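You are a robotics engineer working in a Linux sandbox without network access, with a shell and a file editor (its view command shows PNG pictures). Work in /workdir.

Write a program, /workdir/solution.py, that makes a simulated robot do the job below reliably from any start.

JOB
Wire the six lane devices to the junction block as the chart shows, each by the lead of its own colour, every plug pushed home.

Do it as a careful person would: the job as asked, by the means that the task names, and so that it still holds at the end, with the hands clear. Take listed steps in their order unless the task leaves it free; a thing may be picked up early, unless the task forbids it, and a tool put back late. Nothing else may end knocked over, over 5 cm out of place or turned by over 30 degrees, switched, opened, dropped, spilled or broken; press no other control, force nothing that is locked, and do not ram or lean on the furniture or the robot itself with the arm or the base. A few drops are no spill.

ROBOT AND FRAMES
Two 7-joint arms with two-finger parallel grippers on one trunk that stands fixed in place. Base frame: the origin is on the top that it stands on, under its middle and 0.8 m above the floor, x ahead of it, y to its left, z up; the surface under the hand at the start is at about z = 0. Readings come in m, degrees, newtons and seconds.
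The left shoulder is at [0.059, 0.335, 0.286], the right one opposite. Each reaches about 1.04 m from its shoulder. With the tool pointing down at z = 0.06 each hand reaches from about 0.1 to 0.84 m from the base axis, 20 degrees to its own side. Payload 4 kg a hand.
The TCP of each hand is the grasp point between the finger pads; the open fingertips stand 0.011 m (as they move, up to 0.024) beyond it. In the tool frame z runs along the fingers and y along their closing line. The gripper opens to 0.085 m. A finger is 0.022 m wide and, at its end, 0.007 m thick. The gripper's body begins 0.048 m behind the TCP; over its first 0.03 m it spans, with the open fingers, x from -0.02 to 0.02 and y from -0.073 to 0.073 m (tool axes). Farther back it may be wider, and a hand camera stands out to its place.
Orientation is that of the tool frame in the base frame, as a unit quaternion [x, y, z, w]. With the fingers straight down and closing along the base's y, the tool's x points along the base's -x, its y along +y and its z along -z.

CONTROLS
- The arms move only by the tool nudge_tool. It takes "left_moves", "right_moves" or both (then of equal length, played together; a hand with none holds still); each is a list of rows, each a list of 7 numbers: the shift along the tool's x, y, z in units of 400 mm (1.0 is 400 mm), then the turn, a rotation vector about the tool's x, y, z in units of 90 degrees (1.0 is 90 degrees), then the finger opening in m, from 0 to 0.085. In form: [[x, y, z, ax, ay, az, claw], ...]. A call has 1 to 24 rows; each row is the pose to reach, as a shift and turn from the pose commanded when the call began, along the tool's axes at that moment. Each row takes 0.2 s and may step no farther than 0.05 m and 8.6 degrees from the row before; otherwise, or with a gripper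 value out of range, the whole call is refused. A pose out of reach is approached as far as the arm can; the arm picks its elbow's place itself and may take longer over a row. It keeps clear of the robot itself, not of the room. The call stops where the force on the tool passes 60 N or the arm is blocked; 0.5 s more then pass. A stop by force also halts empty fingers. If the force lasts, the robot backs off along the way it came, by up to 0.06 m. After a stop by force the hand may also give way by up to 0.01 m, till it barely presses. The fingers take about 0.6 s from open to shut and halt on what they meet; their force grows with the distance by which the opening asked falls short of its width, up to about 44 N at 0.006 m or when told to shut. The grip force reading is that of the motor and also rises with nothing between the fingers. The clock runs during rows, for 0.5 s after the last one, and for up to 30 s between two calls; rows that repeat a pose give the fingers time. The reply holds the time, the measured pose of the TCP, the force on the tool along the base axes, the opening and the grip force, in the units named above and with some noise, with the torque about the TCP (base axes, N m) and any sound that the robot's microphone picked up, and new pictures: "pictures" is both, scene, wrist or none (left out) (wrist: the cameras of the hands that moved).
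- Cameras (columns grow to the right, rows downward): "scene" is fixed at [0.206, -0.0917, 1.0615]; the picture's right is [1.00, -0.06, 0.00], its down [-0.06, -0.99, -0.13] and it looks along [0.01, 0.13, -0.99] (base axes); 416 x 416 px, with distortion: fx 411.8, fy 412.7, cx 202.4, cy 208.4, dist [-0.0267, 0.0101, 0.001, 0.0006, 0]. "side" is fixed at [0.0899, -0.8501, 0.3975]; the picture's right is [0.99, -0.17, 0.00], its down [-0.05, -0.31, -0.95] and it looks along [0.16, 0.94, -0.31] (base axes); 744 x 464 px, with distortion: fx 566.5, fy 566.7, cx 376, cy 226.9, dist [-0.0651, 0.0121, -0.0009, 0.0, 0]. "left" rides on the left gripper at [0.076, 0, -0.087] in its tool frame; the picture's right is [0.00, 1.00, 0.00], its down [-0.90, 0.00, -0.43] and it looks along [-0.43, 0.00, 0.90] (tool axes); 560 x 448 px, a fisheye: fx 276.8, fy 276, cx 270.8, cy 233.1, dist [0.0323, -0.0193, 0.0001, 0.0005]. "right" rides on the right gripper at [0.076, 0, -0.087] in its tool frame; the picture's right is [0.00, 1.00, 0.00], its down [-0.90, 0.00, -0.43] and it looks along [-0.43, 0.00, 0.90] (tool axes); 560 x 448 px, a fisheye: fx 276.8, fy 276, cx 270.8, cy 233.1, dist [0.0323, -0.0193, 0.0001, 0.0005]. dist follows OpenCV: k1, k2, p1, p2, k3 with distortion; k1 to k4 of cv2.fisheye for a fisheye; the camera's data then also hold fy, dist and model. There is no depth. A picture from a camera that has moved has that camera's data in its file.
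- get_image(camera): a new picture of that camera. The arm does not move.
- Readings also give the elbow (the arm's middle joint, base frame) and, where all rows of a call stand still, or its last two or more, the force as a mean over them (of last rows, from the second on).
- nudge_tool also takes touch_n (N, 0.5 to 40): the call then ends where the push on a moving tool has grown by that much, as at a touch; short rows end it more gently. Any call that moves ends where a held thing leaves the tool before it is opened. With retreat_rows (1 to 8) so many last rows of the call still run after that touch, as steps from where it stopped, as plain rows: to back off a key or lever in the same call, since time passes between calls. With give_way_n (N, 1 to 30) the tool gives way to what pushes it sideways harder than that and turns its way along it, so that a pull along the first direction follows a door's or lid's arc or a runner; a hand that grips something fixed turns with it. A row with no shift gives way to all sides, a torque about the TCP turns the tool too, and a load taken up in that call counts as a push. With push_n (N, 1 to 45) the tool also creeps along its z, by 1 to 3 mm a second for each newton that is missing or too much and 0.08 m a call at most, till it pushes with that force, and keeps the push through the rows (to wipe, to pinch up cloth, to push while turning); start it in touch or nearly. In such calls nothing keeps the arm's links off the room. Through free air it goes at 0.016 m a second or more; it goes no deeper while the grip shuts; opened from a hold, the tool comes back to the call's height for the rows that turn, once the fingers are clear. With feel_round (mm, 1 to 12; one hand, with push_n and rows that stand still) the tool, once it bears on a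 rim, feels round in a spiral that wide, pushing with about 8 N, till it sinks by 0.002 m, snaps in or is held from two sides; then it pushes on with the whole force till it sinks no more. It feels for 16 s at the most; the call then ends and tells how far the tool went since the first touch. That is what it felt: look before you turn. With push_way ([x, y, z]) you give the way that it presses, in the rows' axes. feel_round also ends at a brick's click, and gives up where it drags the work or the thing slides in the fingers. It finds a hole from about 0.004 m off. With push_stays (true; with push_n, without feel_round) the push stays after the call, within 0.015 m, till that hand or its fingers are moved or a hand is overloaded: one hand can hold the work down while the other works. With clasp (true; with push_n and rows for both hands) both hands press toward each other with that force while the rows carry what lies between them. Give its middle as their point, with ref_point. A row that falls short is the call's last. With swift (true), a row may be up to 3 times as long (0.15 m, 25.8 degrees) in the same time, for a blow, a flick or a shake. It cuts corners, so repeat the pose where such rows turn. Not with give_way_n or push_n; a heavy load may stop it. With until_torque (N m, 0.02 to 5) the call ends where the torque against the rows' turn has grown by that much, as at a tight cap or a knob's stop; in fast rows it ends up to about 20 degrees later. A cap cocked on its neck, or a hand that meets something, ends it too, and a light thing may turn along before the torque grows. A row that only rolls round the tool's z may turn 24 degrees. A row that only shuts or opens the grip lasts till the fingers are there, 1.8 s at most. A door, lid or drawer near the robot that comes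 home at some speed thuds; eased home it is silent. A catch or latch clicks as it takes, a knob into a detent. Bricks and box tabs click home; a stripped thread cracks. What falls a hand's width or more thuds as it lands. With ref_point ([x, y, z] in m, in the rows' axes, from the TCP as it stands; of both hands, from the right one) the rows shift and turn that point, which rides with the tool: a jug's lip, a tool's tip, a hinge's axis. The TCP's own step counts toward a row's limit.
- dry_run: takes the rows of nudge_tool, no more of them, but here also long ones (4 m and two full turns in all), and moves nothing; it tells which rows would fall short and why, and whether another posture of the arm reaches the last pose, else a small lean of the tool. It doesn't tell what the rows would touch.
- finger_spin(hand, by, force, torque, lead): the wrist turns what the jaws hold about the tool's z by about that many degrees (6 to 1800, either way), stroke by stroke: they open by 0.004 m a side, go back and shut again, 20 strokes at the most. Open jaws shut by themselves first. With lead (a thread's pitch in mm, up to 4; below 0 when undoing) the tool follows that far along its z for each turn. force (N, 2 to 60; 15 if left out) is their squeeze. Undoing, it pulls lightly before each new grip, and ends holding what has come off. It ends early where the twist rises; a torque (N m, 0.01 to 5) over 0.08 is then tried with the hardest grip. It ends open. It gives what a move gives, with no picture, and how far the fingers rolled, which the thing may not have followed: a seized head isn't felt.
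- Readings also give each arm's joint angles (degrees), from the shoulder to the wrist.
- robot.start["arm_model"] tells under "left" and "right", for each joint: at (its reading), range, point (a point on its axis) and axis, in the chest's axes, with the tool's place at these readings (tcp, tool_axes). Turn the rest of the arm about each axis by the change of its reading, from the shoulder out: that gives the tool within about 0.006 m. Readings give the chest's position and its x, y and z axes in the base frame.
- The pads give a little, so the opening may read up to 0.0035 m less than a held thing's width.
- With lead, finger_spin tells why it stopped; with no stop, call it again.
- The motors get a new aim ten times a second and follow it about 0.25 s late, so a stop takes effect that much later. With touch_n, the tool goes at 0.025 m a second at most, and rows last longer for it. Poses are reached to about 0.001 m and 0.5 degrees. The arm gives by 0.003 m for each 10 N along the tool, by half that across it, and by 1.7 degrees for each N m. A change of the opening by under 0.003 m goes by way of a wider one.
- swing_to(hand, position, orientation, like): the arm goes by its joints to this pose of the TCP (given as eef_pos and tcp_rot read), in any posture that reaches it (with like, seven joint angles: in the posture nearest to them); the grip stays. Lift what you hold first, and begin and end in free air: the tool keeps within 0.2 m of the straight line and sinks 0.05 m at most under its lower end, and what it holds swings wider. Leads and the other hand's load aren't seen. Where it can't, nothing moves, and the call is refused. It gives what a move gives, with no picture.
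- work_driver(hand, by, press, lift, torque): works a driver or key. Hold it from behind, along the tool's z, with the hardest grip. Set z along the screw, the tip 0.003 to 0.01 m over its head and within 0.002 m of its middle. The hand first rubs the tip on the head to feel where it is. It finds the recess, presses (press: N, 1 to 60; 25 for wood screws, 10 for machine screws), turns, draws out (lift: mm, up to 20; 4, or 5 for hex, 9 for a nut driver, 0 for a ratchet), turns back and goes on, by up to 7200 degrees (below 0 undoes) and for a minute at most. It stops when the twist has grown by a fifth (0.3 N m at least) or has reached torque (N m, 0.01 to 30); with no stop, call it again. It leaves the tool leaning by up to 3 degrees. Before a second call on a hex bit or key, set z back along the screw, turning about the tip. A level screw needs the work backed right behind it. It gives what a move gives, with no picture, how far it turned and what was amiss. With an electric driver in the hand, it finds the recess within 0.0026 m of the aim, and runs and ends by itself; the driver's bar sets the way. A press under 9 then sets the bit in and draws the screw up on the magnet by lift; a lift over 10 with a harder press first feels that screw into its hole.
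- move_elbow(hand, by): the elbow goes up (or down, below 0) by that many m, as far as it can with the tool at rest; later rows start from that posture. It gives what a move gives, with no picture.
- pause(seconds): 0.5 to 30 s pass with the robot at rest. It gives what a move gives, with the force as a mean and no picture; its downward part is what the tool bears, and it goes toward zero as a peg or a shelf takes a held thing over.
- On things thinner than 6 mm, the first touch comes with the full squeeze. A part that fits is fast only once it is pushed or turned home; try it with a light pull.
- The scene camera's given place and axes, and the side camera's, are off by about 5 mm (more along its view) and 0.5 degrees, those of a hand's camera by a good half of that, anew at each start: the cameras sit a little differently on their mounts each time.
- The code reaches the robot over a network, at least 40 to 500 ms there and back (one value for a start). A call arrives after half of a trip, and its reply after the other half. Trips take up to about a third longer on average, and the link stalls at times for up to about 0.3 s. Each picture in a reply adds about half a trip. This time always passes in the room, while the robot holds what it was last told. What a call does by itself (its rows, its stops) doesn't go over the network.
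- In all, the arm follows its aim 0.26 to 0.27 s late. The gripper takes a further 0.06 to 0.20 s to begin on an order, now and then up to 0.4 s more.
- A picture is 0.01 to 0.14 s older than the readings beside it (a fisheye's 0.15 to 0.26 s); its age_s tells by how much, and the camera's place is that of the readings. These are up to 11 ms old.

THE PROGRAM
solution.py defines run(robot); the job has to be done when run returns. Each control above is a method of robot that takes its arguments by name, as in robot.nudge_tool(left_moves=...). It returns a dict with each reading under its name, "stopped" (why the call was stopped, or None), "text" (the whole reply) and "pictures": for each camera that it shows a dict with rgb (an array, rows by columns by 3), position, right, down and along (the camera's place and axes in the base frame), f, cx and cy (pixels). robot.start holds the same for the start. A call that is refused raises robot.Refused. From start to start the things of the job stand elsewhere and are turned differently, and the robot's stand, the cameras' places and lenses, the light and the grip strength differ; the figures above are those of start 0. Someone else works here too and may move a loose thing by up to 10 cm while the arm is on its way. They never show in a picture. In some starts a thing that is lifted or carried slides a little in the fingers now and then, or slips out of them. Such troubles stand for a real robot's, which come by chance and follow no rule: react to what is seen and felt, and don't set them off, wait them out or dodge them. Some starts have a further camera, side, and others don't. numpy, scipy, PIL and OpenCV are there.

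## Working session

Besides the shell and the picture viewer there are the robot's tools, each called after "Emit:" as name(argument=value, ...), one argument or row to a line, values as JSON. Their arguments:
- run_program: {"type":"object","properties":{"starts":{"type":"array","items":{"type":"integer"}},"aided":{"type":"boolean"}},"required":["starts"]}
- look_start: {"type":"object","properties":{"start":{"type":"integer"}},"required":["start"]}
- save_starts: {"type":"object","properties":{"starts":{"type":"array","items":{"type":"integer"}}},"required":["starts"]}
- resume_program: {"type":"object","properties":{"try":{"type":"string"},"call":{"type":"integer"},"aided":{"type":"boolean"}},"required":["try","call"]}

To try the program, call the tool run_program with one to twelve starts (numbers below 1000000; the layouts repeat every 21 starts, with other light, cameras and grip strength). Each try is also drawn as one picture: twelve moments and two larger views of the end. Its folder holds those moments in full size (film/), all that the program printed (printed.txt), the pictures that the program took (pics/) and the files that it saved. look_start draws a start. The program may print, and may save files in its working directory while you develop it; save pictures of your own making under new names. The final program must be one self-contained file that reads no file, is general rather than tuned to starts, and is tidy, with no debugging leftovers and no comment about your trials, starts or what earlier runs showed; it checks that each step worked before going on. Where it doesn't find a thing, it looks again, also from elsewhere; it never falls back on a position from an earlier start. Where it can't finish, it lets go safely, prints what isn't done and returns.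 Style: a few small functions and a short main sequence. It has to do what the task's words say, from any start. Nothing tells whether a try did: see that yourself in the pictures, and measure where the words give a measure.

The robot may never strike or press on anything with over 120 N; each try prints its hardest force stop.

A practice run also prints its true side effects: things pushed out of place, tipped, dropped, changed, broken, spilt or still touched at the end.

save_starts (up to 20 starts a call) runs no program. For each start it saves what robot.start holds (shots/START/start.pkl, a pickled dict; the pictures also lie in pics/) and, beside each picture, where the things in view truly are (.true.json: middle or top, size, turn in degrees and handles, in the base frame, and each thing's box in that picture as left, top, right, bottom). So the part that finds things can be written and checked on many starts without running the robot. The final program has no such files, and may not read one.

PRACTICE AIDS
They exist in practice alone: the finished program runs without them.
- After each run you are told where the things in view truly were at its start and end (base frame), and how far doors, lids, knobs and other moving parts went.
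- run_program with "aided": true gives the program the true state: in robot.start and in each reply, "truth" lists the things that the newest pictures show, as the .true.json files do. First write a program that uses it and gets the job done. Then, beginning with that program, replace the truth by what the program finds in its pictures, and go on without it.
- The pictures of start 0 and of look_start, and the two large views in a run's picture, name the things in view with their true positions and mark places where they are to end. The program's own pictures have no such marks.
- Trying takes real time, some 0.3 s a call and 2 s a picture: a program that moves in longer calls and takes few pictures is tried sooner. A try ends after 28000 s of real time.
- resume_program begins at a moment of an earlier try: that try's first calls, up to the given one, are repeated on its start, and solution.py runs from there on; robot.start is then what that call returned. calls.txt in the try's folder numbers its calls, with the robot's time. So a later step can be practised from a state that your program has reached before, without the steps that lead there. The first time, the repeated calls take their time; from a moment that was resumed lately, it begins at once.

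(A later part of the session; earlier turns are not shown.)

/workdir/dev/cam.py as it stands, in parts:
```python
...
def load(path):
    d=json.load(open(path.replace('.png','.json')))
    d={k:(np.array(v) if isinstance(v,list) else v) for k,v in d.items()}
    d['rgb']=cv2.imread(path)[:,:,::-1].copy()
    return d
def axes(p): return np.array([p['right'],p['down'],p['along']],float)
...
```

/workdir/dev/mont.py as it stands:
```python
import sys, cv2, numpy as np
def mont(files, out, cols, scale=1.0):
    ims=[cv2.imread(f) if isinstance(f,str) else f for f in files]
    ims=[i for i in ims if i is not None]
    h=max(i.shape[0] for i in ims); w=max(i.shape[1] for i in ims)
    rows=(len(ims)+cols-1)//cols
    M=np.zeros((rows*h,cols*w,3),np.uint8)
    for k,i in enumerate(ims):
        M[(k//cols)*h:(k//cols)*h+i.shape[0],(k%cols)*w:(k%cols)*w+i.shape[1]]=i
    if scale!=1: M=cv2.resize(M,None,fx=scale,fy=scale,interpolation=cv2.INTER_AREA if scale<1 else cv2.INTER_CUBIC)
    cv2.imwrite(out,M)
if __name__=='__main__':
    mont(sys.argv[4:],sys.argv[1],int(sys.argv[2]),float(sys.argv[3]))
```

Emit:
run_program(
  starts=[4],
  aided=true,
)

```text
start 4: the program ran to its end; ended at 105 s after 66 calls; force stops 1, the hardest at 60 N; side effects: none; picture: runs/005_start4/film.png
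truly, at the start (base frame, m): yellow lead middle [0.246, 0.123, 0.004]; yellow plug middle [0.35, 0.198, 0.008], turned -72.0 degrees; yellow plug middle [0.374, 0.122, 0.008], turned -74.0 degrees; blue lead middle [0.259, 0.298, 0.003]; blue plug middle [0.38, 0.34, 0.008], turned -89.0 degrees; blue plug middle [0.382, 0.26, 0.008], turned -89.0 degrees; red lead middle [0.32, 0.076, 0.003]; red plug middle [0.448, 0.079, 0.008], turned -107.0 degrees; red plug middle [0.425, 0.002, 0.008], turned -107.0 degrees; white lead middle [0.305, -0.124, 0.003]; white plug middle [0.442, -0.112, 0.008], turned -96.0 degrees; white plug middle [0.407, -0.181, 0.008], turned -98.0 degrees; green lead middle [0.307, -0.098, 0.004]; green plug middle [0.43, -0.062, 0.008], turned -91.0 degrees; green plug middle [0.429, -0.141, 0.008], turned -92.0 degrees; black lead middle [0.304, -0.362, 0.003]
truly, at the end (base frame, m): yellow lead middle [0.246, 0.122, 0.004]; yellow plug middle [0.35, 0.197, 0.008], turned -71.0 degrees; yellow plug middle [0.374, 0.122, 0.008], turned -74.0 degrees; blue lead middle [0.332, 0.216, 0.009]; blue plug middle [0.483, 0.2, 0.03], turned -90.0 degrees; blue plug middle [0.397, 0.254, 0.008], turned -50.0 degrees; red lead middle [0.32, 0.076, 0.003]; red plug middle [0.448, 0.079, 0.008], turned -107.0 degrees; red plug middle [0.425, 0.002, 0.008], turned -107.0 degrees; white lead middle [0.305, -0.124, 0.003]; white plug middle [0.442, -0.112, 0.008], turned -96.0 degrees; white plug middle [0.407, -0.181, 0.008], turned -98.0 degrees; green lead middle [0.307, -0.098, 0.004]; green plug middle [0.43, -0.062, 0.008], turned -91.0 degrees; green plug middle [0.429, -0.141, 0.008], turned -92.0 degrees; black lead middle [0.304,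 -0.362, 0.003]
8 [0.4791, -0.0535, 0.0626] [0.0, 1.0, 0.001, -0.001] F [0.0, -0.1, 1.7] T [-0.01, 0.0, 0.0] 0.0 16.7 None ['stops so far: 1, the hardest at 60 N']
in8 81.5 [0.4798, -0.0531, 0.0627] [0.0, 1.0, 0.001, -0.001] F [0.7, 0.6, 0.3] T [-0.01, 0.0, -0.01] 0.0 17.0 None ['stops so far: 1, the hardest at 60 N']
in9 83.0 [0.4807, -0.0534, 0.0618] [0.0, 1.0, 0.001, -0.001] F [0.0, 0.5, 0.1] T [0.01, -0.01, 0.03] 0.0 16.2 None ['stops so far: 1, the hardest at 60 N']
in10 84.6 [0.4816, -0.0532, 0.0615] [0.0, 1.0, 0.001, -0.001] F [0.7, 0.2, 0.1] T [0.01, -0.01, 0.02] 0.0 17.3 None ['stops so far: 1, the hardest at 60 N']
in11 86.1 [0.4831, -0.054, 0.0616] [0.0, 1.0, 0.001, -0.001] F [-0.3, 0.2, 0.1] T [0.01, -0.01, 0.01] 0.0 17.3 None ['stops so far: 1, the hardest at 60 N']
in12 87.7 [0.4839, -0.0537, 0.0617] [0.0, 1.0, 0.001, -0.001] F [-0.5, 0.9, -0.3] T [0.02, 0.02, 0.0] 0.0 16.9 None ['stops so far: 1, the hardest at 60 N']
in13 89.2 [0.484, -0.0537, 0.0618] [0.0, 1.0, 0.001, -0.001] F [-1.1, 0.6, -0.2] T [0.01, -0.04, 0.0] 0.0 17.3 None ['stops so far: 1, the hardest at 60 N']
in14 90.7 [0.4851, -0.0543, 0.0618] [0.0, 1.0, 0.001, -0.001] F [0.7, 0.0, -0.5] T [0.02, 0.0, 0.0] 0.0 16.7 None ['stops so far: 1, the hardest at 60 N']
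in15 92.3 [0.4861, -0.054, 0.0618] [0.0, 1.0, 0.001, -0.001] F [0.9, 0.5, 0.5] T [0.02, 0.01, -0.01] 0.0 16.6 None ['stops so far: 1, the hardest at 60 N']
in16 93.8 [0.4869, -0.0539, 0.0626] [0.0, 1.0, 0.001, -0.001] F [0.2, 0.5, 0.1] T [-0.04, -0.01, -0.02] 0.0 16.9 None ['stops so far: 1, the hardest at 60 N']
in17 95.3 [0.4879, -0.0536, 0.0626] [0.0, 1.0, 0.001, -0.001] F [-0.8, 1.2, -0.1] T [-0.01, 0.0, -0.02] 0.0 17.5 None ['stops so far: 1, the hardest at 60 N']
in18 96.8 [0.489, -0.0534, 0.0628] [0.0, 1.0, 0.001, -0.001] F [-0.5, -0.5, 0.2] T [0.02, -0.03, 0.0] 0.0 16.9 None ['stops so far: 1, the hardest at 60 N']
in19 98.4 [0.489, -0.0539, 0.0625] [0.0, 1.0, 0.002, -0.002] F [-2.4, 0.1, 0.4] T [0.0, 0.02, -0.04] 0.0 17.2 None ['stops so far: 1, the hardest at 60 N']
out0 100.5 [0.489, -0.0539, 0.0625] [0.0, 1.0, 0.001, -0.001] F [-1.0, 0.5, -0.3] T [0.0, 0.01, 0.0] 0.0 17.7 None ['stops so far: 1, the hardest at 60 N']
open 102.3 [0.4879, -0.0542, 0.0625] [0.0, 1.0, 0.001, -0.001] F [-0.7, -0.4, 0.1] T [0.03, 0.0, 0.0] 0.024 0.0 None ['stops so far: 1, the hardest at 60 N']
up 104.0 [0.4876, -0.0534, 0.1139] [0.0, 1.0, 0.001, -0.001] F [0.1, 0.2, -0.4] T [0.01, 0.01, 0.0] 0.024 0.0 None ['stops so far: 1, the hardest at 60 N']
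```

```bash
cd /workdir; cut -c1-230 runs/005_start4/printed.txt | head -36 | sed 's/\[0.0, 1.0, 0.0, 0.0\]//; s/None \[\]//'; cd runs/005_start4/pics; ls *.png | tr '\n' ' '; python3 ../../../dev/mont.py /tmp/m1.png 3 1 $(ls *left.png | sort | sed -n 2,10p)
```

```text
down 6.1 [0.3807, 0.3397, 0.0281] [-0.012, 1.0, 0.0, -0.001] F [-0.1, -0.7, -0.5] T [0.02, -0.03, 0.01] 0.0355 0.0 
shut 8.1 [0.3817, 0.3399, 0.028] [-0.008, 1.0, 0.0, -0.001] F [0.3, 0.2, -0.2] T [0.01, 0.0, 0.02] 0.016 20.8 
lift 9.8 [0.3804, 0.3401, 0.0784] [-0.008, 1.0, 0.0, -0.001] F [-0.5, -0.6, -0.4] T [-0.01, -0.03, -0.03] 0.016 21.4 
over 12.3 [0.4608, 0.198, 0.0818] [0.0, 1.0, 0.001, 0.003] F [0.2, 0.4, 0.0] T [0.02, 0.04, -0.02] 0.016 20.8 
pre 13.7 [0.4638, 0.2025, 0.0504] [0.0, 1.0, 0.0, -0.001] F [0.2, 0.7, -0.7] T [0.0, -0.02, 0.03] 0.016 20.6 
pre 15.0 [0.471, 0.2012, 0.0498] [0.0, 1.0, 0.0, -0.001] F [0.2, -0.4, -0.8] T [0.01, -0.03, -0.01] 0.016 21.4 
in0 16.9 [0.4718, 0.2017, 0.0498] [0.0, 1.0, 0.0, -0.001] F [-0.3, 0.0, -0.3] T [0.01, 0.01, 0.01] 0.016 20.8 
in1 18.5 [0.4736, 0.2016, 0.0488] [0.0, 1.0, 0.0, -0.002] F [0.2, 0.1, -0.1] T [0.02, 0.02, 0.03] 0.016 20.4 
in2 20.0 [0.4736, 0.2016, 0.049] [0.0, 1.0, 0.0, -0.001] F [-0.1, -0.5, -0.2] T [0.02, 0.0, 0.01] 0.016 20.4 
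in3 21.5 [0.4753, 0.2, 0.0501] [0.002, 1.0, -0.001, -0.002] F [-1.7, -1.7, 0.8] T [-0.03, 0.0, -0.07] 0.016 20.4 
in4 23.2 [0.4753, 0.2, 0.0502] [0.002, 1.0, -0.001, -0.002] F [-2.0, -1.9, 0.8] T [-0.03, 0.02, -0.05] 0.016 20.2 
in5 24.7 [0.4758, 0.2, 0.0501] [0.002, 1.0, -0.001, -0.002] F [-2.2, -2.7, -0.4] T [-0.06, 0.04, -0.04] 0.016 20.1 
in6 26.2 [0.4762, 0.2, 0.0501] [0.002, 1.0, -0.001, -0.003] F [-1.9, -2.7, 0.0] T [0.0, 0.02, -0.06] 0.016 21.1 
in7 27.8 [0.477, 0.2002, 0.0501] [0.002, 1.0, -0.001, -0.003] F [-4.0, -2.8, 1.3] T [-0.09, 0.07, -0.09] 0.016 21.2 
in8 29.4 [0.4775, 0.2001, 0.0501] [0.001, 1.0, 0.0, -0.004] F [-4.1, -1.9, 1.3] T [-0.01, 0.05, -0.05] 0.016 20.9 
in9 31.0 [0.4775, 0.2001, 0.0501] [0.001, 1.0, 0.0, -0.004] F [-4.7, -1.2, 2.8] T [-0.04, 0.06, -0.03] 0.016 20.9 
in10 32.6 [0.4783, 0.2, 0.0502] [0.002, 1.0, 0.0, -0.004] F [-6.3, -2.1, 2.7] T [-0.05, 0.07, -0.04] 0.016 20.7 
in11 34.1 [0.4788, 0.2, 0.0502] [0.002, 1.0, -0.001, -0.005] F [-8.2, -3.0, 2.8] T [-0.06, 0.07, -0.04] 0.016 20.3 
in12 35.6 [0.4791, 0.2, 0.0502] [0.002, 1.0, 0.0, -0.006] F [-8.5, -1.3, 3.8] T [-0.06, 0.11, -0.07] 0.016 20.6 
in13 37.2 [0.4797, 0.1999, 0.0502] [0.001, 1.0, 0.0, -0.007] F [-9.2, -0.9, 3.5] T [0.03, 0.12, -0.05] 0.016 20.5 
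in14 38.7 [0.4798, 0.2, 0.0502] [0.003, 1.0, 0.0, -0.007] F [-9.2, -2.4, 3.8] T [-0.03, 0.11, -0.02] 0.016 19.9 
in15 40.2 [0.4804, 0.2, 0.0504] [0.002, 1.0, 0.0, -0.008] F [-10.9, -1.4, 3.8] T [-0.02, 0.1, -0.01] 0.016 21.1 
in16 41.8 [0.483, 0.2, 0.0503] [0.002, 1.0, 0.0, -0.007] F [-8.7, -2.4, 3.1] T [-0.06, 0.16, -0.03] 0.016 20.3 None ['heard: snap']
in17 43.3 [0.4835, 0.2, 0.0503] [0.003, 1.0, 0.0, -0.007] F [-9.0, -1.3, 3.0] T [-0.1, 0.13, -0.06] 0.016 21.1 
in18 44.9 [0.4843, 0.1999, 0.0503] [0.003, 1.0, 0.0, -0.007] F [-9.9, -2.1, 2.3] T [-0.07, 0.11, -0.04] 0.016 20.9 
in19 46.4 [0.4843, 0.1999, 0.0504] [0.003, 1.0, 0.0, -0.008] F [-12.4, -3.4, 4.1] T [-0.08, 0.11, -0.03] 0.016 20.9 
out0 48.5 [0.4843, 0.1999, 0.0503] [0.002, 1.0, 0.0, -0.006] F [-8.1, -2.3, 3.0] T [-0.06, 0.12, -0.03] 0.016 21.0 
open 50.8 [0.4843, 0.1999, 0.0503] [0.002, 1.0, 0.0, -0.006] F [0.1, -0.3, -1.0] T [-0.01, -0.03, 0.0] 0.0243 0.1 
up 52.6 [0.4883, 0.2011, 0.1002] [0.002, 1.0, 0.001, -0.002] F [-0.1, -0.3, 0.3] T [0.01, -0.01, -0.01] 0.0243 0.1 
down 57.6 [0.3835, 0.256, 0.0365] [-0.003, 1.0, -0.009, 0.003] F [-3.0, -5.9, 18.0] T [-0.41, 0.0, -0.16] 0.0388 5.2 
shut 59.4 [0.3839, 0.2547, 0.0398] [-0.003, 1.0, -0.008, 0.007] F [0.4, 0.5, 1.3] T [0.05, 0.01, -0.03] 0.0 11.1 stopped in row 4 (left hand): the force on the tool passed its limit at 60 N (the readings are from after the stop); 
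lift 61.0 [0.3818, 0.2612, 0.0814] [-0.008, 1.0, 0.001, 0.001] F [-0.5, 0.0, 0.7] T [0.03, 0.0, -0.01] 0.0 17.2 None ['stops so far: 1, the hardest at 60 N']
over 64.4 [0.4606, -0.0569, 0.0769] [0.0, 1.0, 0.002, -0.002] F [0.4, -0.1, 0.4] T [0.01, -0.02, 0.01] 0.0 16.9 None ['stops so far: 1, the hardest at 60 N']
pre 65.8 [0.4661, -0.0533, 0.063] [0.0, 1.0, -0.003, 0.0] F [-1.3, 0.5, -0.3] T [-0.01, 0.0, -0.02] 0.0 17.4 None ['stops so far: 1, the hardest at 60 N']
pre 67.1 [0.4703, -0.0555, 0.0618] [0.0, 1.0, 0.001, -0.001] F [-0.2, 0.2, 0.0] T [-0.01, -0.02, 0.0] 0.0 16.7 None ['stops so far: 1, the hardest at 60 N']
in0 69.1 [0.4715, -0.0552, 0.0623] [0.0, 1.0, 0.001, -0.001] F [-0.3, -1.0, -0.6] T [0.0, -0.04, 0.0] 0.0 17.0 None ['stops so far: 1, the hardest at 60 N']
000_left.png 000_right.png 000_scene.png 000_side.png 004_left.png 006_left.png 011_left.png 011_scene.png 037_left.png 039_left.png 040_left.png 040_scene.png 043_left.png 044_left.png 050_left.png 050_scene.png 076_left.png 078_left.png 079_left.png 079_scene.png 080_side.png 
```

View /tmp/m1.png

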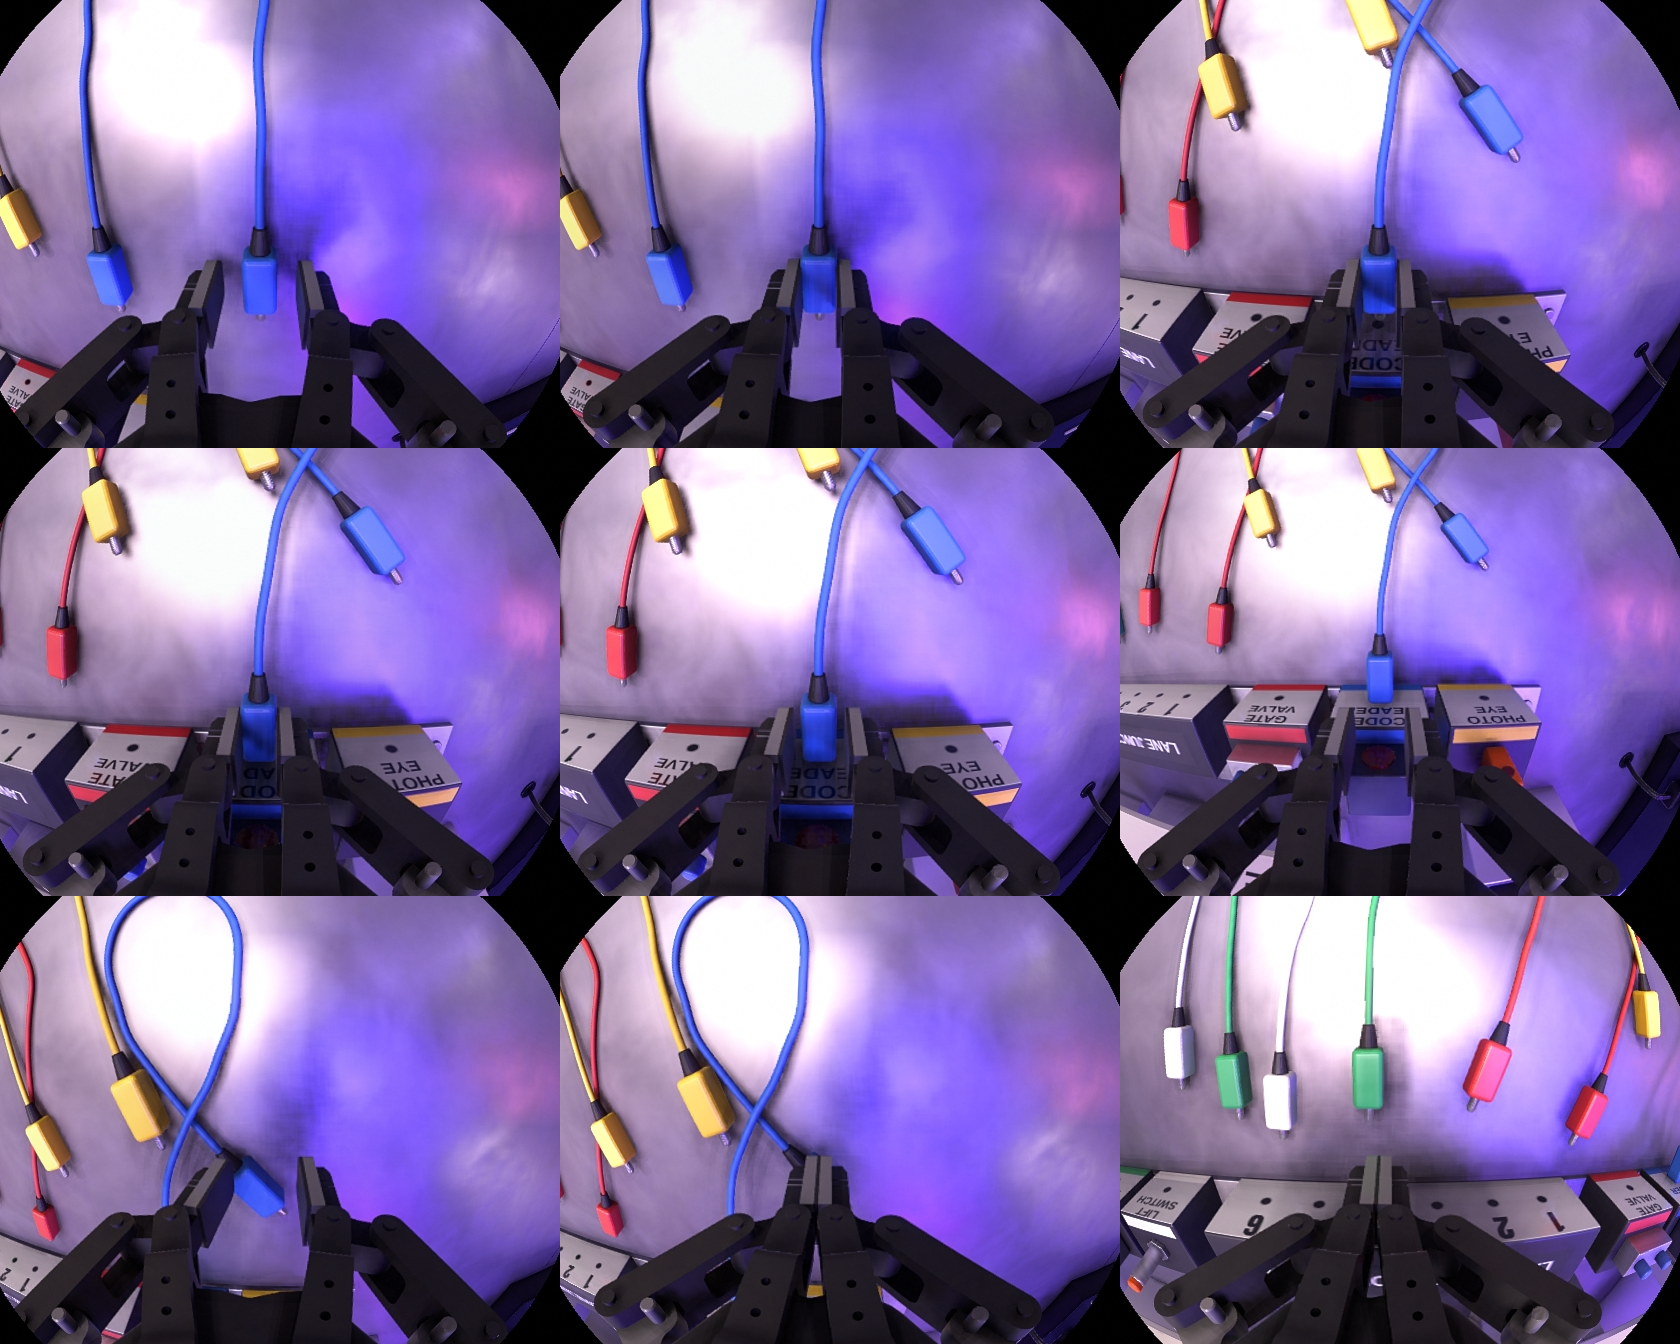

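```bash
cd /workdir; mkdir -p src; cat > src/a_head.py <<'E'
"""Wire six lane devices to their junction block as the chart shows."""
import cv2
import numpy as np
from scipy.ndimage import maximum_filter
from scipy.optimize import least_squares, linear_sum_assignment
from scipy.spatial.transform import Rotation

HANDS = {"left": 1, "right": -1}
SHOULDER = np.array([0.059, 0.335, 0.286])
WRIST = 0.31                    # from the TCP back to the wrist's middle
UP = np.array([0.0, 0.0, 1.0])

# The rail's frame: x into the socket faces, y to the left, origin on the bench under the block's middle.
SOCKET_Y = np.array([310, 240, 170, 85, 51, 17, -17, -51, -85, -170, -240, -310]) / 1000
SOCKET_Z = 0.03
SOCKETS = np.c_[np.zeros(12), SOCKET_Y, np.full(12, SOCKET_Z)]
DEVICES = [0, 1, 2, 9, 10, 11]
PORTS = [3, 4, 5, 6, 7, 8]


class Trouble(Exception):
    """A step that the job cannot do without has failed."""


def turn(yaw=0.0, pitch=0.0):
    return Rotation.from_euler("ZY", np.stack(np.broadcast_arrays(yaw, pitch), -1), degrees=True)


def tool(yaw=0.0, lean=0.0):
    """Fingers down, camera behind; a lean above 0 takes the wrist back."""
    return turn(yaw, 180 - lean)


def place(pose, points):
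    """Points of a frame that stands on the bench at (x, y, yaw), in the base frame."""
    return np.asarray(points, float) @ turn(pose[2]).as_matrix().T + [pose[0], pose[1], 0]


def grid(corner, across, down, columns, rows):
    u, v = np.meshgrid(np.arange(columns), np.arange(rows))
    return np.asarray(corner) + u[..., None] * across + v[..., None] * down


def unit(v):
    return v / (np.linalg.norm(v, axis=-1, keepdims=True) + 1e-12)


# ---------------------------------------------------------------- cameras

class View:
    """A hand camera's picture; `mount` corrects its stated place and axes."""

    def __init__(self, picture, mount=np.zeros(6)):
        self.picture = picture
        stated = np.array([picture["right"], picture["down"], picture["along"]], float)
        self.eye = picture["position"] + mount[:3] @ stated
        self.axes = Rotation.from_rotvec(mount[3:]).as_matrix().T @ stated

    def pixels(self, points):
        p, k = self.picture, self.picture["dist"]
        seen = (points - self.eye) @ self.axes.T
        radius = np.hypot(seen[..., 0], seen[..., 1]) + 1e-12
        angle = np.arctan2(radius, seen[..., 2])
        scale = angle * np.polyval([k[3], k[2], k[1], k[0], 1], angle * angle) / radius
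        return seen[..., :2] * scale[..., None] * [p["f"], p["fy"]] + [p["cx"], p["cy"]]

    def colours(self, points):
        """The picture's colours at a two-dimensional array of points."""
        rgb = self.picture["rgb"].astype(np.float32)
        return cv2.remap(rgb, self.pixels(points).astype(np.float32), None, cv2.INTER_LINEAR)

    def shows(self, points):
        """Which points lie inside the lens's circle and above the hand's own fingers."""
        p, (u, v) = self.picture, np.moveaxis(self.pixels(points), -1, 0)
        rows, columns = p["rgb"].shape[:2]
        across, down = (u - p["cx"]) / p["f"], (v - p["cy"]) / p["fy"]
        fingers = down > np.interp(abs(across), [0.6, 0.65, 1.0], [0.07, 0.28, 0.4])
        return (np.hypot(across, down) < 1.04) & ~fingers & (u > 2) & (u < columns - 3) & (v > 2) & (v < rows - 3)


E
cat > src/b_rail.py <<'E'
# ---------------------------------------------------------------- rail and chart

def dark_spots(grey, radius):
    """How much darker each place is than the darkest point of a ring round it, from 0 to 1."""
    smooth = cv2.GaussianBlur(grey, (0, 0), radius / 4)
    ring = np.zeros((2 * radius + 1,) * 2, np.uint8)
    cv2.circle(ring, (radius, radius), radius, 1)
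    around = cv2.erode(smooth, ring)
    return np.clip((around - smooth) / (around + 10), 0, 1)


def find_rail(view):
    """The rail's pose at which most sockets fall on dark spots, and how many do."""
    best = (0, None)
    for yaw in (0, -3, 3, -6, 6, -9, 9):
        for x in np.arange(0.33, 0.62, 0.004):
            strip = place((x, 0, yaw), grid([0, 0.6, SOCKET_Z + 0.018], [0, -0.001, 0], [0, 0, -0.001], 1200, 37))
            spots = dark_spots(view.colours(strip).mean(2), 6)
            spots = np.minimum(cv2.dilate(spots, np.ones((3, 3))) / 0.15, 1)[8:-8]
            votes = sum(spots[:, k:k + 580] for k in np.round(310 - 1000 * SOCKET_Y).astype(int)).max(0)
            if votes.max() > best[0]:
                middle = place((x, 0, yaw), [0, 0.29 - votes.argmax() / 1000, 0])
                best = (votes.max(), np.array([middle[0], middle[1], yaw]))
    return best


def find_hole(view, rail, socket, reach):
    """The pixel of a socket's hole within `reach` of where it is expected, or None."""
    step, n = 0.00025, int(reach / 0.00025) + 21
    patch = place(rail, grid(SOCKETS[socket] + [0, n * step, n * step], [0, -step, 0], [0, 0, -step], 2 * n + 1, 2 * n + 1))
    if unit(patch[n, n] - view.eye)[0] < 0.4:
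        return None
    hole = cv2.GaussianBlur((np.hypot(*np.mgrid[-20:21, -20:21]) > 12).astype(np.float32), (0, 0), 3)
    match = cv2.matchTemplate(view.colours(patch).mean(2), hole, cv2.TM_CCOEFF_NORMED)
    row, column = np.unravel_index(match.argmax(), match.shape)
    if match.max() < 0.85 or {row, column} & {0, len(match) - 1}:
        return None
    return view.pixels(patch[row + 20, column + 20])


def adjust(pictures, rail, mounts, reach):
    """Fit the rail's pose and both camera mounts to the holes in [(hand, picture)]."""
    holes = [(hand, picture, socket, find_hole(View(picture, mounts[hand]), rail, socket, reach))
             for hand, picture in pictures for socket in range(12)]
    holes = [hole for hole in holes if hole[3] is not None]

    def unpack(x):
        return x[:3], {"left": x[3:9], "right": x[9:]}

    def misfit(x):
        pose, mount = unpack(x)
        sockets = place(pose, SOCKETS)
        pixels = [View(picture, mount[hand]).pixels(sockets[k]) - seen for hand, picture, k, seen in holes]
        return np.concatenate(pixels + [x[3:] / np.tile([0.02] * 3 + [0.03] * 3, 2)])

    fit = least_squares(misfit, np.r_[rail, mounts["left"], mounts["right"]], loss="soft_l1", f_scale=0.3, x_scale="jac")
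    close = np.hypot(*fit.fun[:-12].reshape(-1, 2).T) < 0.8
    support = min(sum(ok for ok, hole in zip(close, holes) if hole[0] == hand) for hand in HANDS)
    return *unpack(fit.x), support


E
cat > src/d_arms.py <<'E'
# ---------------------------------------------------------------- arms

class Arms:
    """Moves the hands to poses in the base frame and keeps the newest readings."""

    def __init__(self, robot):
        self.robot, self.reply = robot, robot.start
        self.aim = {hand: self.pose(hand) for hand in HANDS}
        self.opening = {hand: 0.085 for hand in HANDS}

    def read(self, hand, name):
        return np.array(self.reply[f"{hand}_{name}"])

    def pose(self, hand):
        return self.read(hand, "eef_pos"), Rotation.from_quat(self.read(hand, "tcp_rot"))

    def move(self, goals, step=0.035, rest=0, pictures="none", **options):
        """Take hands straight to {hand: (position, orientation)}; True if nothing cut the move short."""
        ways = {hand: np.r_[self.aim[hand][1].inv().apply(position - self.aim[hand][0]),
                            (self.aim[hand][1].inv() * orientation).as_rotvec(degrees=True)]
                for hand, (position, orientation) in goals.items()}
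        count = max(max(np.linalg.norm(way[:3]) / step, np.linalg.norm(way[3:]) / 7) for way in ways.values())
        if count > 18:
            half = {hand: ((self.aim[hand][0] + goals[hand][0]) / 2,
                           self.aim[hand][1] * Rotation.from_rotvec(way[3:] / 2, degrees=True)) for hand, way in ways.items()}
            return self.move(half, step, **options) and self.move(goals, step, rest, pictures, **options)
        shares = np.r_[np.linspace(0, 1, int(count) + 2)[1:], np.ones(rest)]
        rows = {f"{hand}_moves": [[*map(float, share * way / ([0.4] * 3 + [90] * 3)), self.opening[hand]] for share in shares]
                for hand, way in ways.items()}
        self.reply = self.robot.nudge_tool(**rows, pictures=pictures, **options)
        done = not self.reply["stopped"] and "out of reach" not in self.reply["text"]
        self.aim.update(goals if done else {hand: self.pose(hand) for hand in goals})
        return done


E
cat > dev/log_hook.py <<'E'


import pickle as _pk, time as _tm
class _Log:
    def __init__(s, robot):
        s._r = robot; s.start = robot.start; s.Refused = robot.Refused; s.log = [('start', {}, robot.start)]
    def __getattr__(s, name):
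        f = getattr(s._r, name)
        def call(**k):
            o = f(**k); s.log.append((name, k, o)); return o
        return call
_run = run
def run(robot):
    global LOG
    LOG = r = _Log(robot); t = _tm.time()
    try: _run(r)
    finally:
        _pk.dump(r.log, open('log.pkl', 'wb')); print('real time', round(_tm.time() - t), 'cpu', round(_tm.process_time()))
E
cat > /tmp/t.py <<'E'
def run(robot):
    arms=Arms(robot)
    arms.move({h:(np.array([0.32,s*0.2,arms.aim[h][0][2]]),tool()) for h,s in HANDS.items()})
    arms.move({h:(np.array([0.32,s*0.2,0.17]),tool(0,18)) for h,s in HANDS.items()},rest=3,pictures='wrist')
    f=[find_rail(View(arms.reply['pictures'][h])) for h in HANDS]
    if abs(f[0][1]-f[1][1])[:2].max()>0.03: print('DISAGREE',f); return
    rail=(f[0][1]+f[1][1])/2
    for x,y,z,yaw,lean in [(-0.06,0.17,0.08,0,12),(-0.07,0.2,0.07,30,8),(-0.07,0.2,0.07,-30,8),(-0.05,0.24,0.06,0,0),(-0.05,0.2,0.2,0,0),(-0.08,0.2,0.38,0,35)]:
        ok=arms.move({h:(place(rail,[x,s*y,z]),tool(rail[2]+yaw*s,lean)) for h,s in HANDS.items()},rest=3,pictures='wrist')
        if not ok: print(x,y,z,yaw,lean,[l for l in arms.reply['text'].split('\n') if 'reach' in l or 'stop' in l])
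    print(f)
E
cat src/a_head.py src/b_rail.py src/d_arms.py /tmp/t.py dev/log_hook.py > solution.py
python3 - <<'E'
import sys,time; sys.path.insert(0,'/workdir/dev'); sys.path.insert(0,'/workdir')
import cam; from solution import *
for n in ['001_left','001_right','002_left','002_right','000_left','000_right']:
    t=time.time(); print(n,find_rail(View(cam.load(f'/workdir/runs/003_start4/pics/{n}.png'))),time.time()-t)
E
```

```text
001_left (np.float32(9.0), array([ 0.498, -0.044,  0.   ])) 7.36962890625
001_right (np.float32(8.65883), array([ 0.498, -0.04 ,  0.   ])) 6.929178476333618
002_left (np.float32(7.1614747), array([ 0.502, -0.047,  0.   ])) 7.566972732543945
002_right (np.float32(8.0), array([ 0.498, -0.041,  0.   ])) 7.337431192398071
000_left (np.float32(9.73572), array([ 0.498, -0.044,  0.   ])) 7.588277101516724
000_right (np.float32(2.5693245), array([ 0.498, -0.041,  0.   ])) 7.5480451583862305
```

```bash
cd /workdir; sed -i 's/for yaw in (0, -3, 3, -6, 6, -9, 9):/for yaw in (0, -3, 3, -6, 6):/; s/np.arange(0.33, 0.62, 0.004)/np.arange(0.35, 0.58, 0.005)/' src/b_rail.py; cat src/a_head.py src/b_rail.py src/d_arms.py /tmp/t.py dev/log_hook.py > solution.py
```

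```text
(no output)
```

Emit:
run_program(
  starts=[0,8,9,12,16,19],
)

```text
start 0: the program ran to its end; ended at 23 s after 8 calls; force stops 0; side effects: none; picture: runs/006_start0/film.png
truly, at the start (base frame, m): yellow lead middle [0.143, 0.175, 0.003]; yellow plug middle [0.271, 0.19, 0.008], turned -101.0 degrees; yellow plug middle [0.255, 0.111, 0.008], turned -101.0 degrees; blue lead middle [0.227, 0.327, 0.003]; blue plug middle [0.355, 0.316, 0.008], turned -113.0 degrees; blue plug middle [0.323, 0.242, 0.008], turned -113.0 degrees; red lead middle [0.223, 0.1, 0.004]; red plug middle [0.35, 0.078, 0.008], turned -118.0 degrees; red plug middle [0.312, 0.008, 0.008], turned -118.0 degrees; white lead middle [0.143, -0.22, 0.004]; white plug middle [0.275, -0.192, 0.008], turned -97.0 degrees; white plug middle [0.251, -0.285, 0.008], turned -96.0 degrees; green lead middle [0.166, -0.119, 0.003]; green plug middle [0.275, -0.052, 0.008], turned -76.0 degrees; green plug middle [0.295, -0.13, 0.008], turned -75.0 degrees; black lead middle [0.224, -0.294, 0.003]
truly, at the end (base frame, m): yellow lead middle [0.143, 0.175, 0.003]; yellow plug middle [0.271, 0.19, 0.008], turned -101.0 degrees; yellow plug middle [0.255, 0.111, 0.008], turned -101.0 degrees; blue lead middle [0.227, 0.327, 0.003]; blue plug middle [0.355, 0.316, 0.008], turned -113.0 degrees; blue plug middle [0.323, 0.242, 0.008], turned -113.0 degrees; red lead middle [0.223, 0.1, 0.004]; red plug middle [0.35, 0.078, 0.008], turned -118.0 degrees; red plug middle [0.312, 0.008, 0.008], turned -118.0 degrees; white lead middle [0.143, -0.22, 0.004]; white plug middle [0.275, -0.192, 0.008], turned -97.0 degrees; white plug middle [0.251, -0.285,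 0.008], turned -96.0 degrees; green lead middle [0.166, -0.119, 0.003]; green plug middle [0.275, -0.052, 0.008], turned -76.0 degrees; green plug middle [0.295, -0.13, 0.008], turned -75.0 degrees; black lead middle [0.224, -0.294, 0.003]
-0.07 0.2 0.07 -30 8 ['right hand out of reach, approached as far as the arm can: row 7 (row 7: joint 3, 4, 7 at its end (1 is at the shoulder); short by 0.002 m and 4.0 degrees)']
[(np.float32(9.0), array([ 0.395, -0.04 ,  0.   ])), (np.float32(11.0), array([ 0.4  , -0.041,  0.   ]))]
real time 81 cpu 6

start 8: the program ran to its end; ended at 28 s after 8 calls; force stops 0; side effects: none; picture: runs/006_start8/film.png
truly, at the start (base frame, m): yellow lead middle [0.176, 0.02, 0.003]; yellow plug middle [0.302, 0.05, 0.008], turned -95.0 degrees; yellow plug middle [0.294, -0.029, 0.008], turned -94.0 degrees; blue lead middle [0.106, 0.107, 0.003]; blue plug middle [0.204, 0.187, 0.008], turned -66.0 degrees; blue plug middle [0.235, 0.113, 0.008], turned -72.0 degrees; red lead middle [0.206, -0.026, 0.004]; red plug middle [0.328, 0.013, 0.008], turned -90.0 degrees; red plug middle [0.328, -0.068, 0.008], turned -90.0 degrees; white lead middle [0.099, -0.141, 0.003]; white plug middle [0.227, -0.154, 0.008], turned -114.0 degrees; white plug middle [0.194, -0.227, 0.008], turned -114.0 degrees; green lead middle [0.208, -0.247, 0.003]; green plug middle [0.312, -0.171, 0.008], turned -72.0 degrees; green plug middle [0.337, -0.247, 0.008], turned -72.0 degrees; black lead middle [0.229, -0.473, 0.003]
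truly, at the end (base frame, m): yellow lead middle [0.176, 0.02, 0.003]; yellow plug middle [0.302, 0.05, 0.008], turned -95.0 degrees; yellow plug middle [0.294, -0.029, 0.008], turned -94.0 degrees; blue lead middle [0.106, 0.107, 0.003]; blue plug middle [0.204, 0.187, 0.008], turned -66.0 degrees; blue plug middle [0.235, 0.113, 0.008], turned -72.0 degrees; red lead middle [0.206, -0.026, 0.004]; red plug middle [0.328, 0.013, 0.008], turned -90.0 degrees; red plug middle [0.328, -0.068, 0.008], turned -90.0 degrees; white lead middle [0.099, -0.141, 0.003]; white plug middle [0.227, -0.154, 0.008], turned -114.0 degrees; white plug middle [0.194, -0.227, 0.008], turned -114.0 degrees; green lead middle [0.208, -0.247, 0.003]; green plug middle [0.312, -0.171, 0.008], turned -72.0 degrees; green plug middle [0.337, -0.247, 0.008], turned -72.0 degrees; black lead middle [0.229, -0.473, 0.003]
[(np.float32(9.0), array([ 0.4  , -0.086,  0.   ])), (np.float32(11.610399), array([ 0.4  , -0.092,  0.   ]))]
real time 72 cpu 6

start 9: the program ran to its end; ended at 25 s after 8 calls; force stops 0; side effects: none; picture: runs/006_start9/film.png
truly, at the start (base frame, m): yellow lead middle [0.203, 0.157, 0.006]; yellow plug middle [0.326, 0.194, 0.009], turned -86.0 degrees; yellow plug middle [0.323, 0.116, 0.008], turned -95.0 degrees; blue lead middle [0.258, 0.219, 0.005]; blue plug middle [0.334, 0.324, 0.008], turned -53.0 degrees; blue plug middle [0.38, 0.259, 0.008], turned -57.0 degrees; red lead middle [0.27, 0.147, 0.003]; red plug middle [0.4, 0.136, 0.008], turned -112.0 degrees; red plug middle [0.366, 0.064, 0.008], turned -113.0 degrees; white lead middle [0.19, -0.235, 0.003]; white plug middle [0.311, -0.193, 0.008], turned -89.0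 degrees; white plug middle [0.313, -0.273, 0.008], turned -89.0 degrees; green lead middle [0.22, 0.002, 0.003]; green plug middle [0.348, 0.007, 0.008], turned -106.0 degrees; green plug middle [0.326, -0.07, 0.008], turned -106.0 degrees; black lead middle [0.229, -0.345, 0.003]
truly, at the end (base frame, m): yellow lead middle [0.203, 0.157, 0.006]; yellow plug middle [0.326, 0.194, 0.009], turned -86.0 degrees; yellow plug middle [0.323, 0.116, 0.008], turned -95.0 degrees; blue lead middle [0.258, 0.219, 0.005]; blue plug middle [0.334, 0.324, 0.008], turned -53.0 degrees; blue plug middle [0.38, 0.259, 0.008], turned -57.0 degrees; red lead middle [0.27, 0.147, 0.003]; red plug middle [0.4, 0.136, 0.008], turned -112.0 degrees; red plug middle [0.366, 0.064, 0.008], turned -113.0 degrees; white lead middle [0.19, -0.235, 0.003]; white plug middle [0.311, -0.193, 0.008], turned -89.0 degrees; white plug middle [0.313, -0.273, 0.008], turned -89.0 degrees; green lead middle [0.22, 0.002, 0.003]; green plug middle [0.348, 0.007, 0.008], turned -106.0 degrees; green plug middle [0.326, -0.07, 0.008], turned -106.0 degrees; black lead middle [0.229, -0.345, 0.003]
[(np.float32(10.0), array([ 0.45 , -0.037,  0.   ])), (np.float32(9.472457), array([ 0.45 , -0.042,  0.   ]))]
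real time 87 cpu 7

start 12: the program ran to its end; ended at 5 s after 2 calls; force stops 0; side effects: none; picture: runs/006_start12/film.png
truly, at the start (base frame, m): yellow lead middle [0.206, 0.104, 0.008]; yellow plug middle [0.33, 0.089, 0.008], turned -115.0 degrees; yellow plug middle [0.296, 0.016, 0.008], turned -115.0 degrees; blue lead middle [0.119, 0.145, 0.003]; blue plug middle [0.247, 0.134, 0.008], turned -113.0 degrees; blue plug middle [0.216, 0.06, 0.008], turned -113.0 degrees; red lead middle [0.213, -0.09, 0.003]; red plug middle [0.332, -0.041, 0.008], turned -86.0 degrees; red plug middle [0.337, -0.121, 0.008], turned -86.0 degrees; white lead middle [0.185, -0.242, 0.003]; white plug middle [0.307, -0.207, 0.008], turned -91.0 degrees; white plug middle [0.306, -0.287, 0.008], turned -91.0 degrees; green lead middle [0.2, -0.203, 0.004]; green plug middle [0.319, -0.162, 0.008], turned -89.0 degrees; green plug middle [0.325, -0.242, 0.008], turned -90.0 degrees; black lead middle [0.21, -0.365, 0.003]
truly, at the end (base frame, m): yellow lead middle [0.206, 0.104, 0.008]; yellow plug middle [0.33, 0.089, 0.008], turned -115.0 degrees; yellow plug middle [0.296, 0.016, 0.008], turned -115.0 degrees; blue lead middle [0.119, 0.145, 0.003]; blue plug middle [0.247, 0.134, 0.008], turned -113.0 degrees; blue plug middle [0.216, 0.06, 0.008], turned -113.0 degrees; red lead middle [0.213, -0.09, 0.003]; red plug middle [0.332, -0.041, 0.008], turned -86.0 degrees; red plug middle [0.337, -0.121, 0.008], turned -86.0 degrees; white lead middle [0.185, -0.242, 0.003]; white plug middle [0.307, -0.207, 0.008], turned -91.0 degrees; white plug middle [0.306, -0.287, 0.008], turned -91.0 degrees; green lead middle [0.2, -0.203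, 0.004]; green plug middle [0.319, -0.162, 0.008], turned -89.0 degrees; green plug middle [0.325, -0.242, 0.008], turned -90.0 degrees; black lead middle [0.21, -0.365, 0.003]
DISAGREE [(np.float32(1.8198814), array([0.56 , 0.175, 0.   ])), (np.float32(10.054549), array([ 0.395, -0.146,  0.   ]))]
real time 22 cpu 6

start 16: the program ran to its end; ended at 28 s after 8 calls; force stops 0; side effects: none; picture: runs/006_start16/film.png
truly, at the start (base frame, m): yellow lead middle [0.229, 0.062, 0.004]; yellow plug middle [0.346, 0.119, 0.008], turned -85.0 degrees; yellow plug middle [0.353, 0.038, 0.008], turned -81.0 degrees; blue lead middle [0.227, 0.317, 0.003]; blue plug middle [0.356, 0.323, 0.008], turned -105.0 degrees; blue plug middle [0.335, 0.246, 0.008], turned -105.0 degrees; red lead middle [0.313, 0.006, 0.004]; red plug middle [0.423, 0.057, 0.008], turned -88.0 degrees; red plug middle [0.445, -0.021, 0.008], turned -89.0 degrees; white lead middle [0.32, -0.259, 0.003]; white plug middle [0.429, -0.195, 0.008], turned -79.0 degrees; white plug middle [0.451, -0.272, 0.008], turned -78.0 degrees; green lead middle [0.325, -0.016, 0.003]; green plug middle [0.453, 0.015, 0.008], turned -94.0 degrees; green plug middle [0.44, -0.064, 0.008], turned -94.0 degrees; black lead middle [0.314, -0.317, 0.005]
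truly, at the end (base frame, m): yellow lead middle [0.229, 0.062, 0.004]; yellow plug middle [0.346, 0.119, 0.008], turned -85.0 degrees; yellow plug middle [0.353, 0.038, 0.008], turned -81.0 degrees; blue lead middle [0.227, 0.317, 0.003]; blue plug middle [0.356, 0.323, 0.008], turned -105.0 degrees; blue plug middle [0.335, 0.246, 0.008], turned -105.0 degrees; red lead middle [0.313, 0.006, 0.004]; red plug middle [0.423, 0.057, 0.008], turned -88.0 degrees; red plug middle [0.445, -0.021, 0.008], turned -89.0 degrees; white lead middle [0.32, -0.259, 0.003]; white plug middle [0.429, -0.195, 0.008], turned -79.0 degrees; white plug middle [0.451, -0.272, 0.008], turned -78.0 degrees; green lead middle [0.325, -0.016, 0.003]; green plug middle [0.453, 0.015, 0.008], turned -94.0 degrees; green plug middle [0.44, -0.064, 0.008], turned -94.0 degrees; black lead middle [0.314, -0.317, 0.005]
-0.07 0.2 0.07 -30 8 ['right hand out of reach, approached as far as the arm can: row 6 (row 6: joint 3, 7 at its end (1 is at the shoulder); short by 0.002 m and 4.0 degrees)']
-0.05 0.24 0.06 0 0 ['right hand out of reach, approached as far as the arm can: row 2 (row 2: joint 3, 7 at its end (1 is at the shoulder); short by 0.014 m and 3.0 degrees)']
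[(np.float32(10.0), array([ 0.5 , -0.04,  0.  ])), (np.float32(10.0), array([ 0.5  , -0.038,  0.   ]))]
real time 88 cpu 7

start 19: the program ran to its end; ended at 25 s after 8 calls; force stops 0; side effects: none; picture: runs/006_start19/film.png
truly, at the start (base frame, m): yellow lead middle [0.152, 0.072, 0.004]; yellow plug middle [0.271, 0.139, 0.008], turned -74.0 degrees; yellow plug middle [0.27, 0.063, 0.008], turned -71.0 degrees; blue lead middle [0.195, 0.193, 0.003]; blue plug middle [0.296, 0.271, 0.008], turned -70.0 degrees; blue plug middle [0.324, 0.196, 0.008], turned -69.0 degrees; red lead middle [0.223, 0.044, 0.003]; red plug middle [0.328, 0.11, 0.008], turned -79.0 degrees; red plug middle [0.356, 0.033, 0.008], turned -79.0 degrees; white lead middle [0.111, -0.075, 0.003]; white plug middle [0.238, -0.063, 0.008], turned -103.0 degrees; white plug middle [0.221, -0.141, 0.008], turned -103.0 degrees; green lead middle [0.229, -0.082, 0.003]; green plug middle [0.337, -0.013, 0.008], turned -75.0 degrees; green plug middle [0.358, -0.091, 0.008], turned -75.0 degrees; black lead middle [0.187, -0.237, 0.003]
truly, at the end (base frame, m): yellow lead middle [0.152, 0.072, 0.004]; yellow plug middle [0.271, 0.139, 0.008], turned -74.0 degrees; yellow plug middle [0.27, 0.063, 0.008], turned -71.0 degrees; blue lead middle [0.195, 0.193, 0.003]; blue plug middle [0.296, 0.271, 0.008], turned -70.0 degrees; blue plug middle [0.324, 0.196, 0.008], turned -69.0 degrees; red lead middle [0.223, 0.044, 0.003]; red plug middle [0.328, 0.11, 0.008], turned -79.0 degrees; red plug middle [0.356, 0.033, 0.008], turned -79.0 degrees; white lead middle [0.111, -0.075, 0.003]; white plug middle [0.238, -0.063, 0.008], turned -103.0 degrees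; white plug middle [0.221, -0.141, 0.008], turned -103.0 degrees; green lead middle [0.229, -0.082, 0.003]; green plug middle [0.337, -0.013, 0.008], turned -75.0 degrees; green plug middle [0.358, -0.091, 0.008], turned -75.0 degrees; black lead middle [0.187, -0.237, 0.003]
[(np.float32(10.0), array([0.4  , 0.007, 0.   ])), (np.float32(10.0), array([0.4  , 0.012, 0.   ]))]
real time 63 cpu 6
```

```bash
cd /workdir; tail -n 5 runs/00[6-9]*/printed.txt runs/01*/printed.txt | cut -c1-250
```

```text
==> runs/006_start0/printed.txt <==
-0.07 0.2 0.07 -30 8 ['right hand out of reach, approached as far as the arm can: row 7 (row 7: joint 3, 4, 7 at its end (1 is at the shoulder); short by 0.002 m and 4.0 degrees)']
[(np.float32(9.0), array([ 0.395, -0.04 ,  0.   ])), (np.float32(11.0), array([ 0.4  , -0.041,  0.   ]))]
real time 81 cpu 6

==> runs/006_start12/printed.txt <==
DISAGREE [(np.float32(1.8198814), array([0.56 , 0.175, 0.   ])), (np.float32(10.054549), array([ 0.395, -0.146,  0.   ]))]
real time 22 cpu 6

==> runs/006_start16/printed.txt <==
-0.07 0.2 0.07 -30 8 ['right hand out of reach, approached as far as the arm can: row 6 (row 6: joint 3, 7 at its end (1 is at the shoulder); short by 0.002 m and 4.0 degrees)']
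-0.05 0.24 0.06 0 0 ['right hand out of reach, approached as far as the arm can: row 2 (row 2: joint 3, 7 at its end (1 is at the shoulder); short by 0.014 m and 3.0 degrees)']
[(np.float32(10.0), array([ 0.5 , -0.04,  0.  ])), (np.float32(10.0), array([ 0.5  , -0.038,  0.   ]))]
real time 88 cpu 7

==> runs/006_start19/printed.txt <==
[(np.float32(10.0), array([0.4  , 0.007, 0.   ])), (np.float32(10.0), array([0.4  , 0.012, 0.   ]))]
real time 63 cpu 6

==> runs/006_start8/printed.txt <==
[(np.float32(9.0), array([ 0.4  , -0.086,  0.   ])), (np.float32(11.610399), array([ 0.4  , -0.092,  0.   ]))]
real time 72 cpu 6

==> runs/006_start9/printed.txt <==
[(np.float32(10.0), array([ 0.45 , -0.037,  0.   ])), (np.float32(9.472457), array([ 0.45 , -0.042,  0.   ]))]
real time 87 cpu 7tail: cannot open 'runs/01*/printed.txt' for reading: No such file or directory
```

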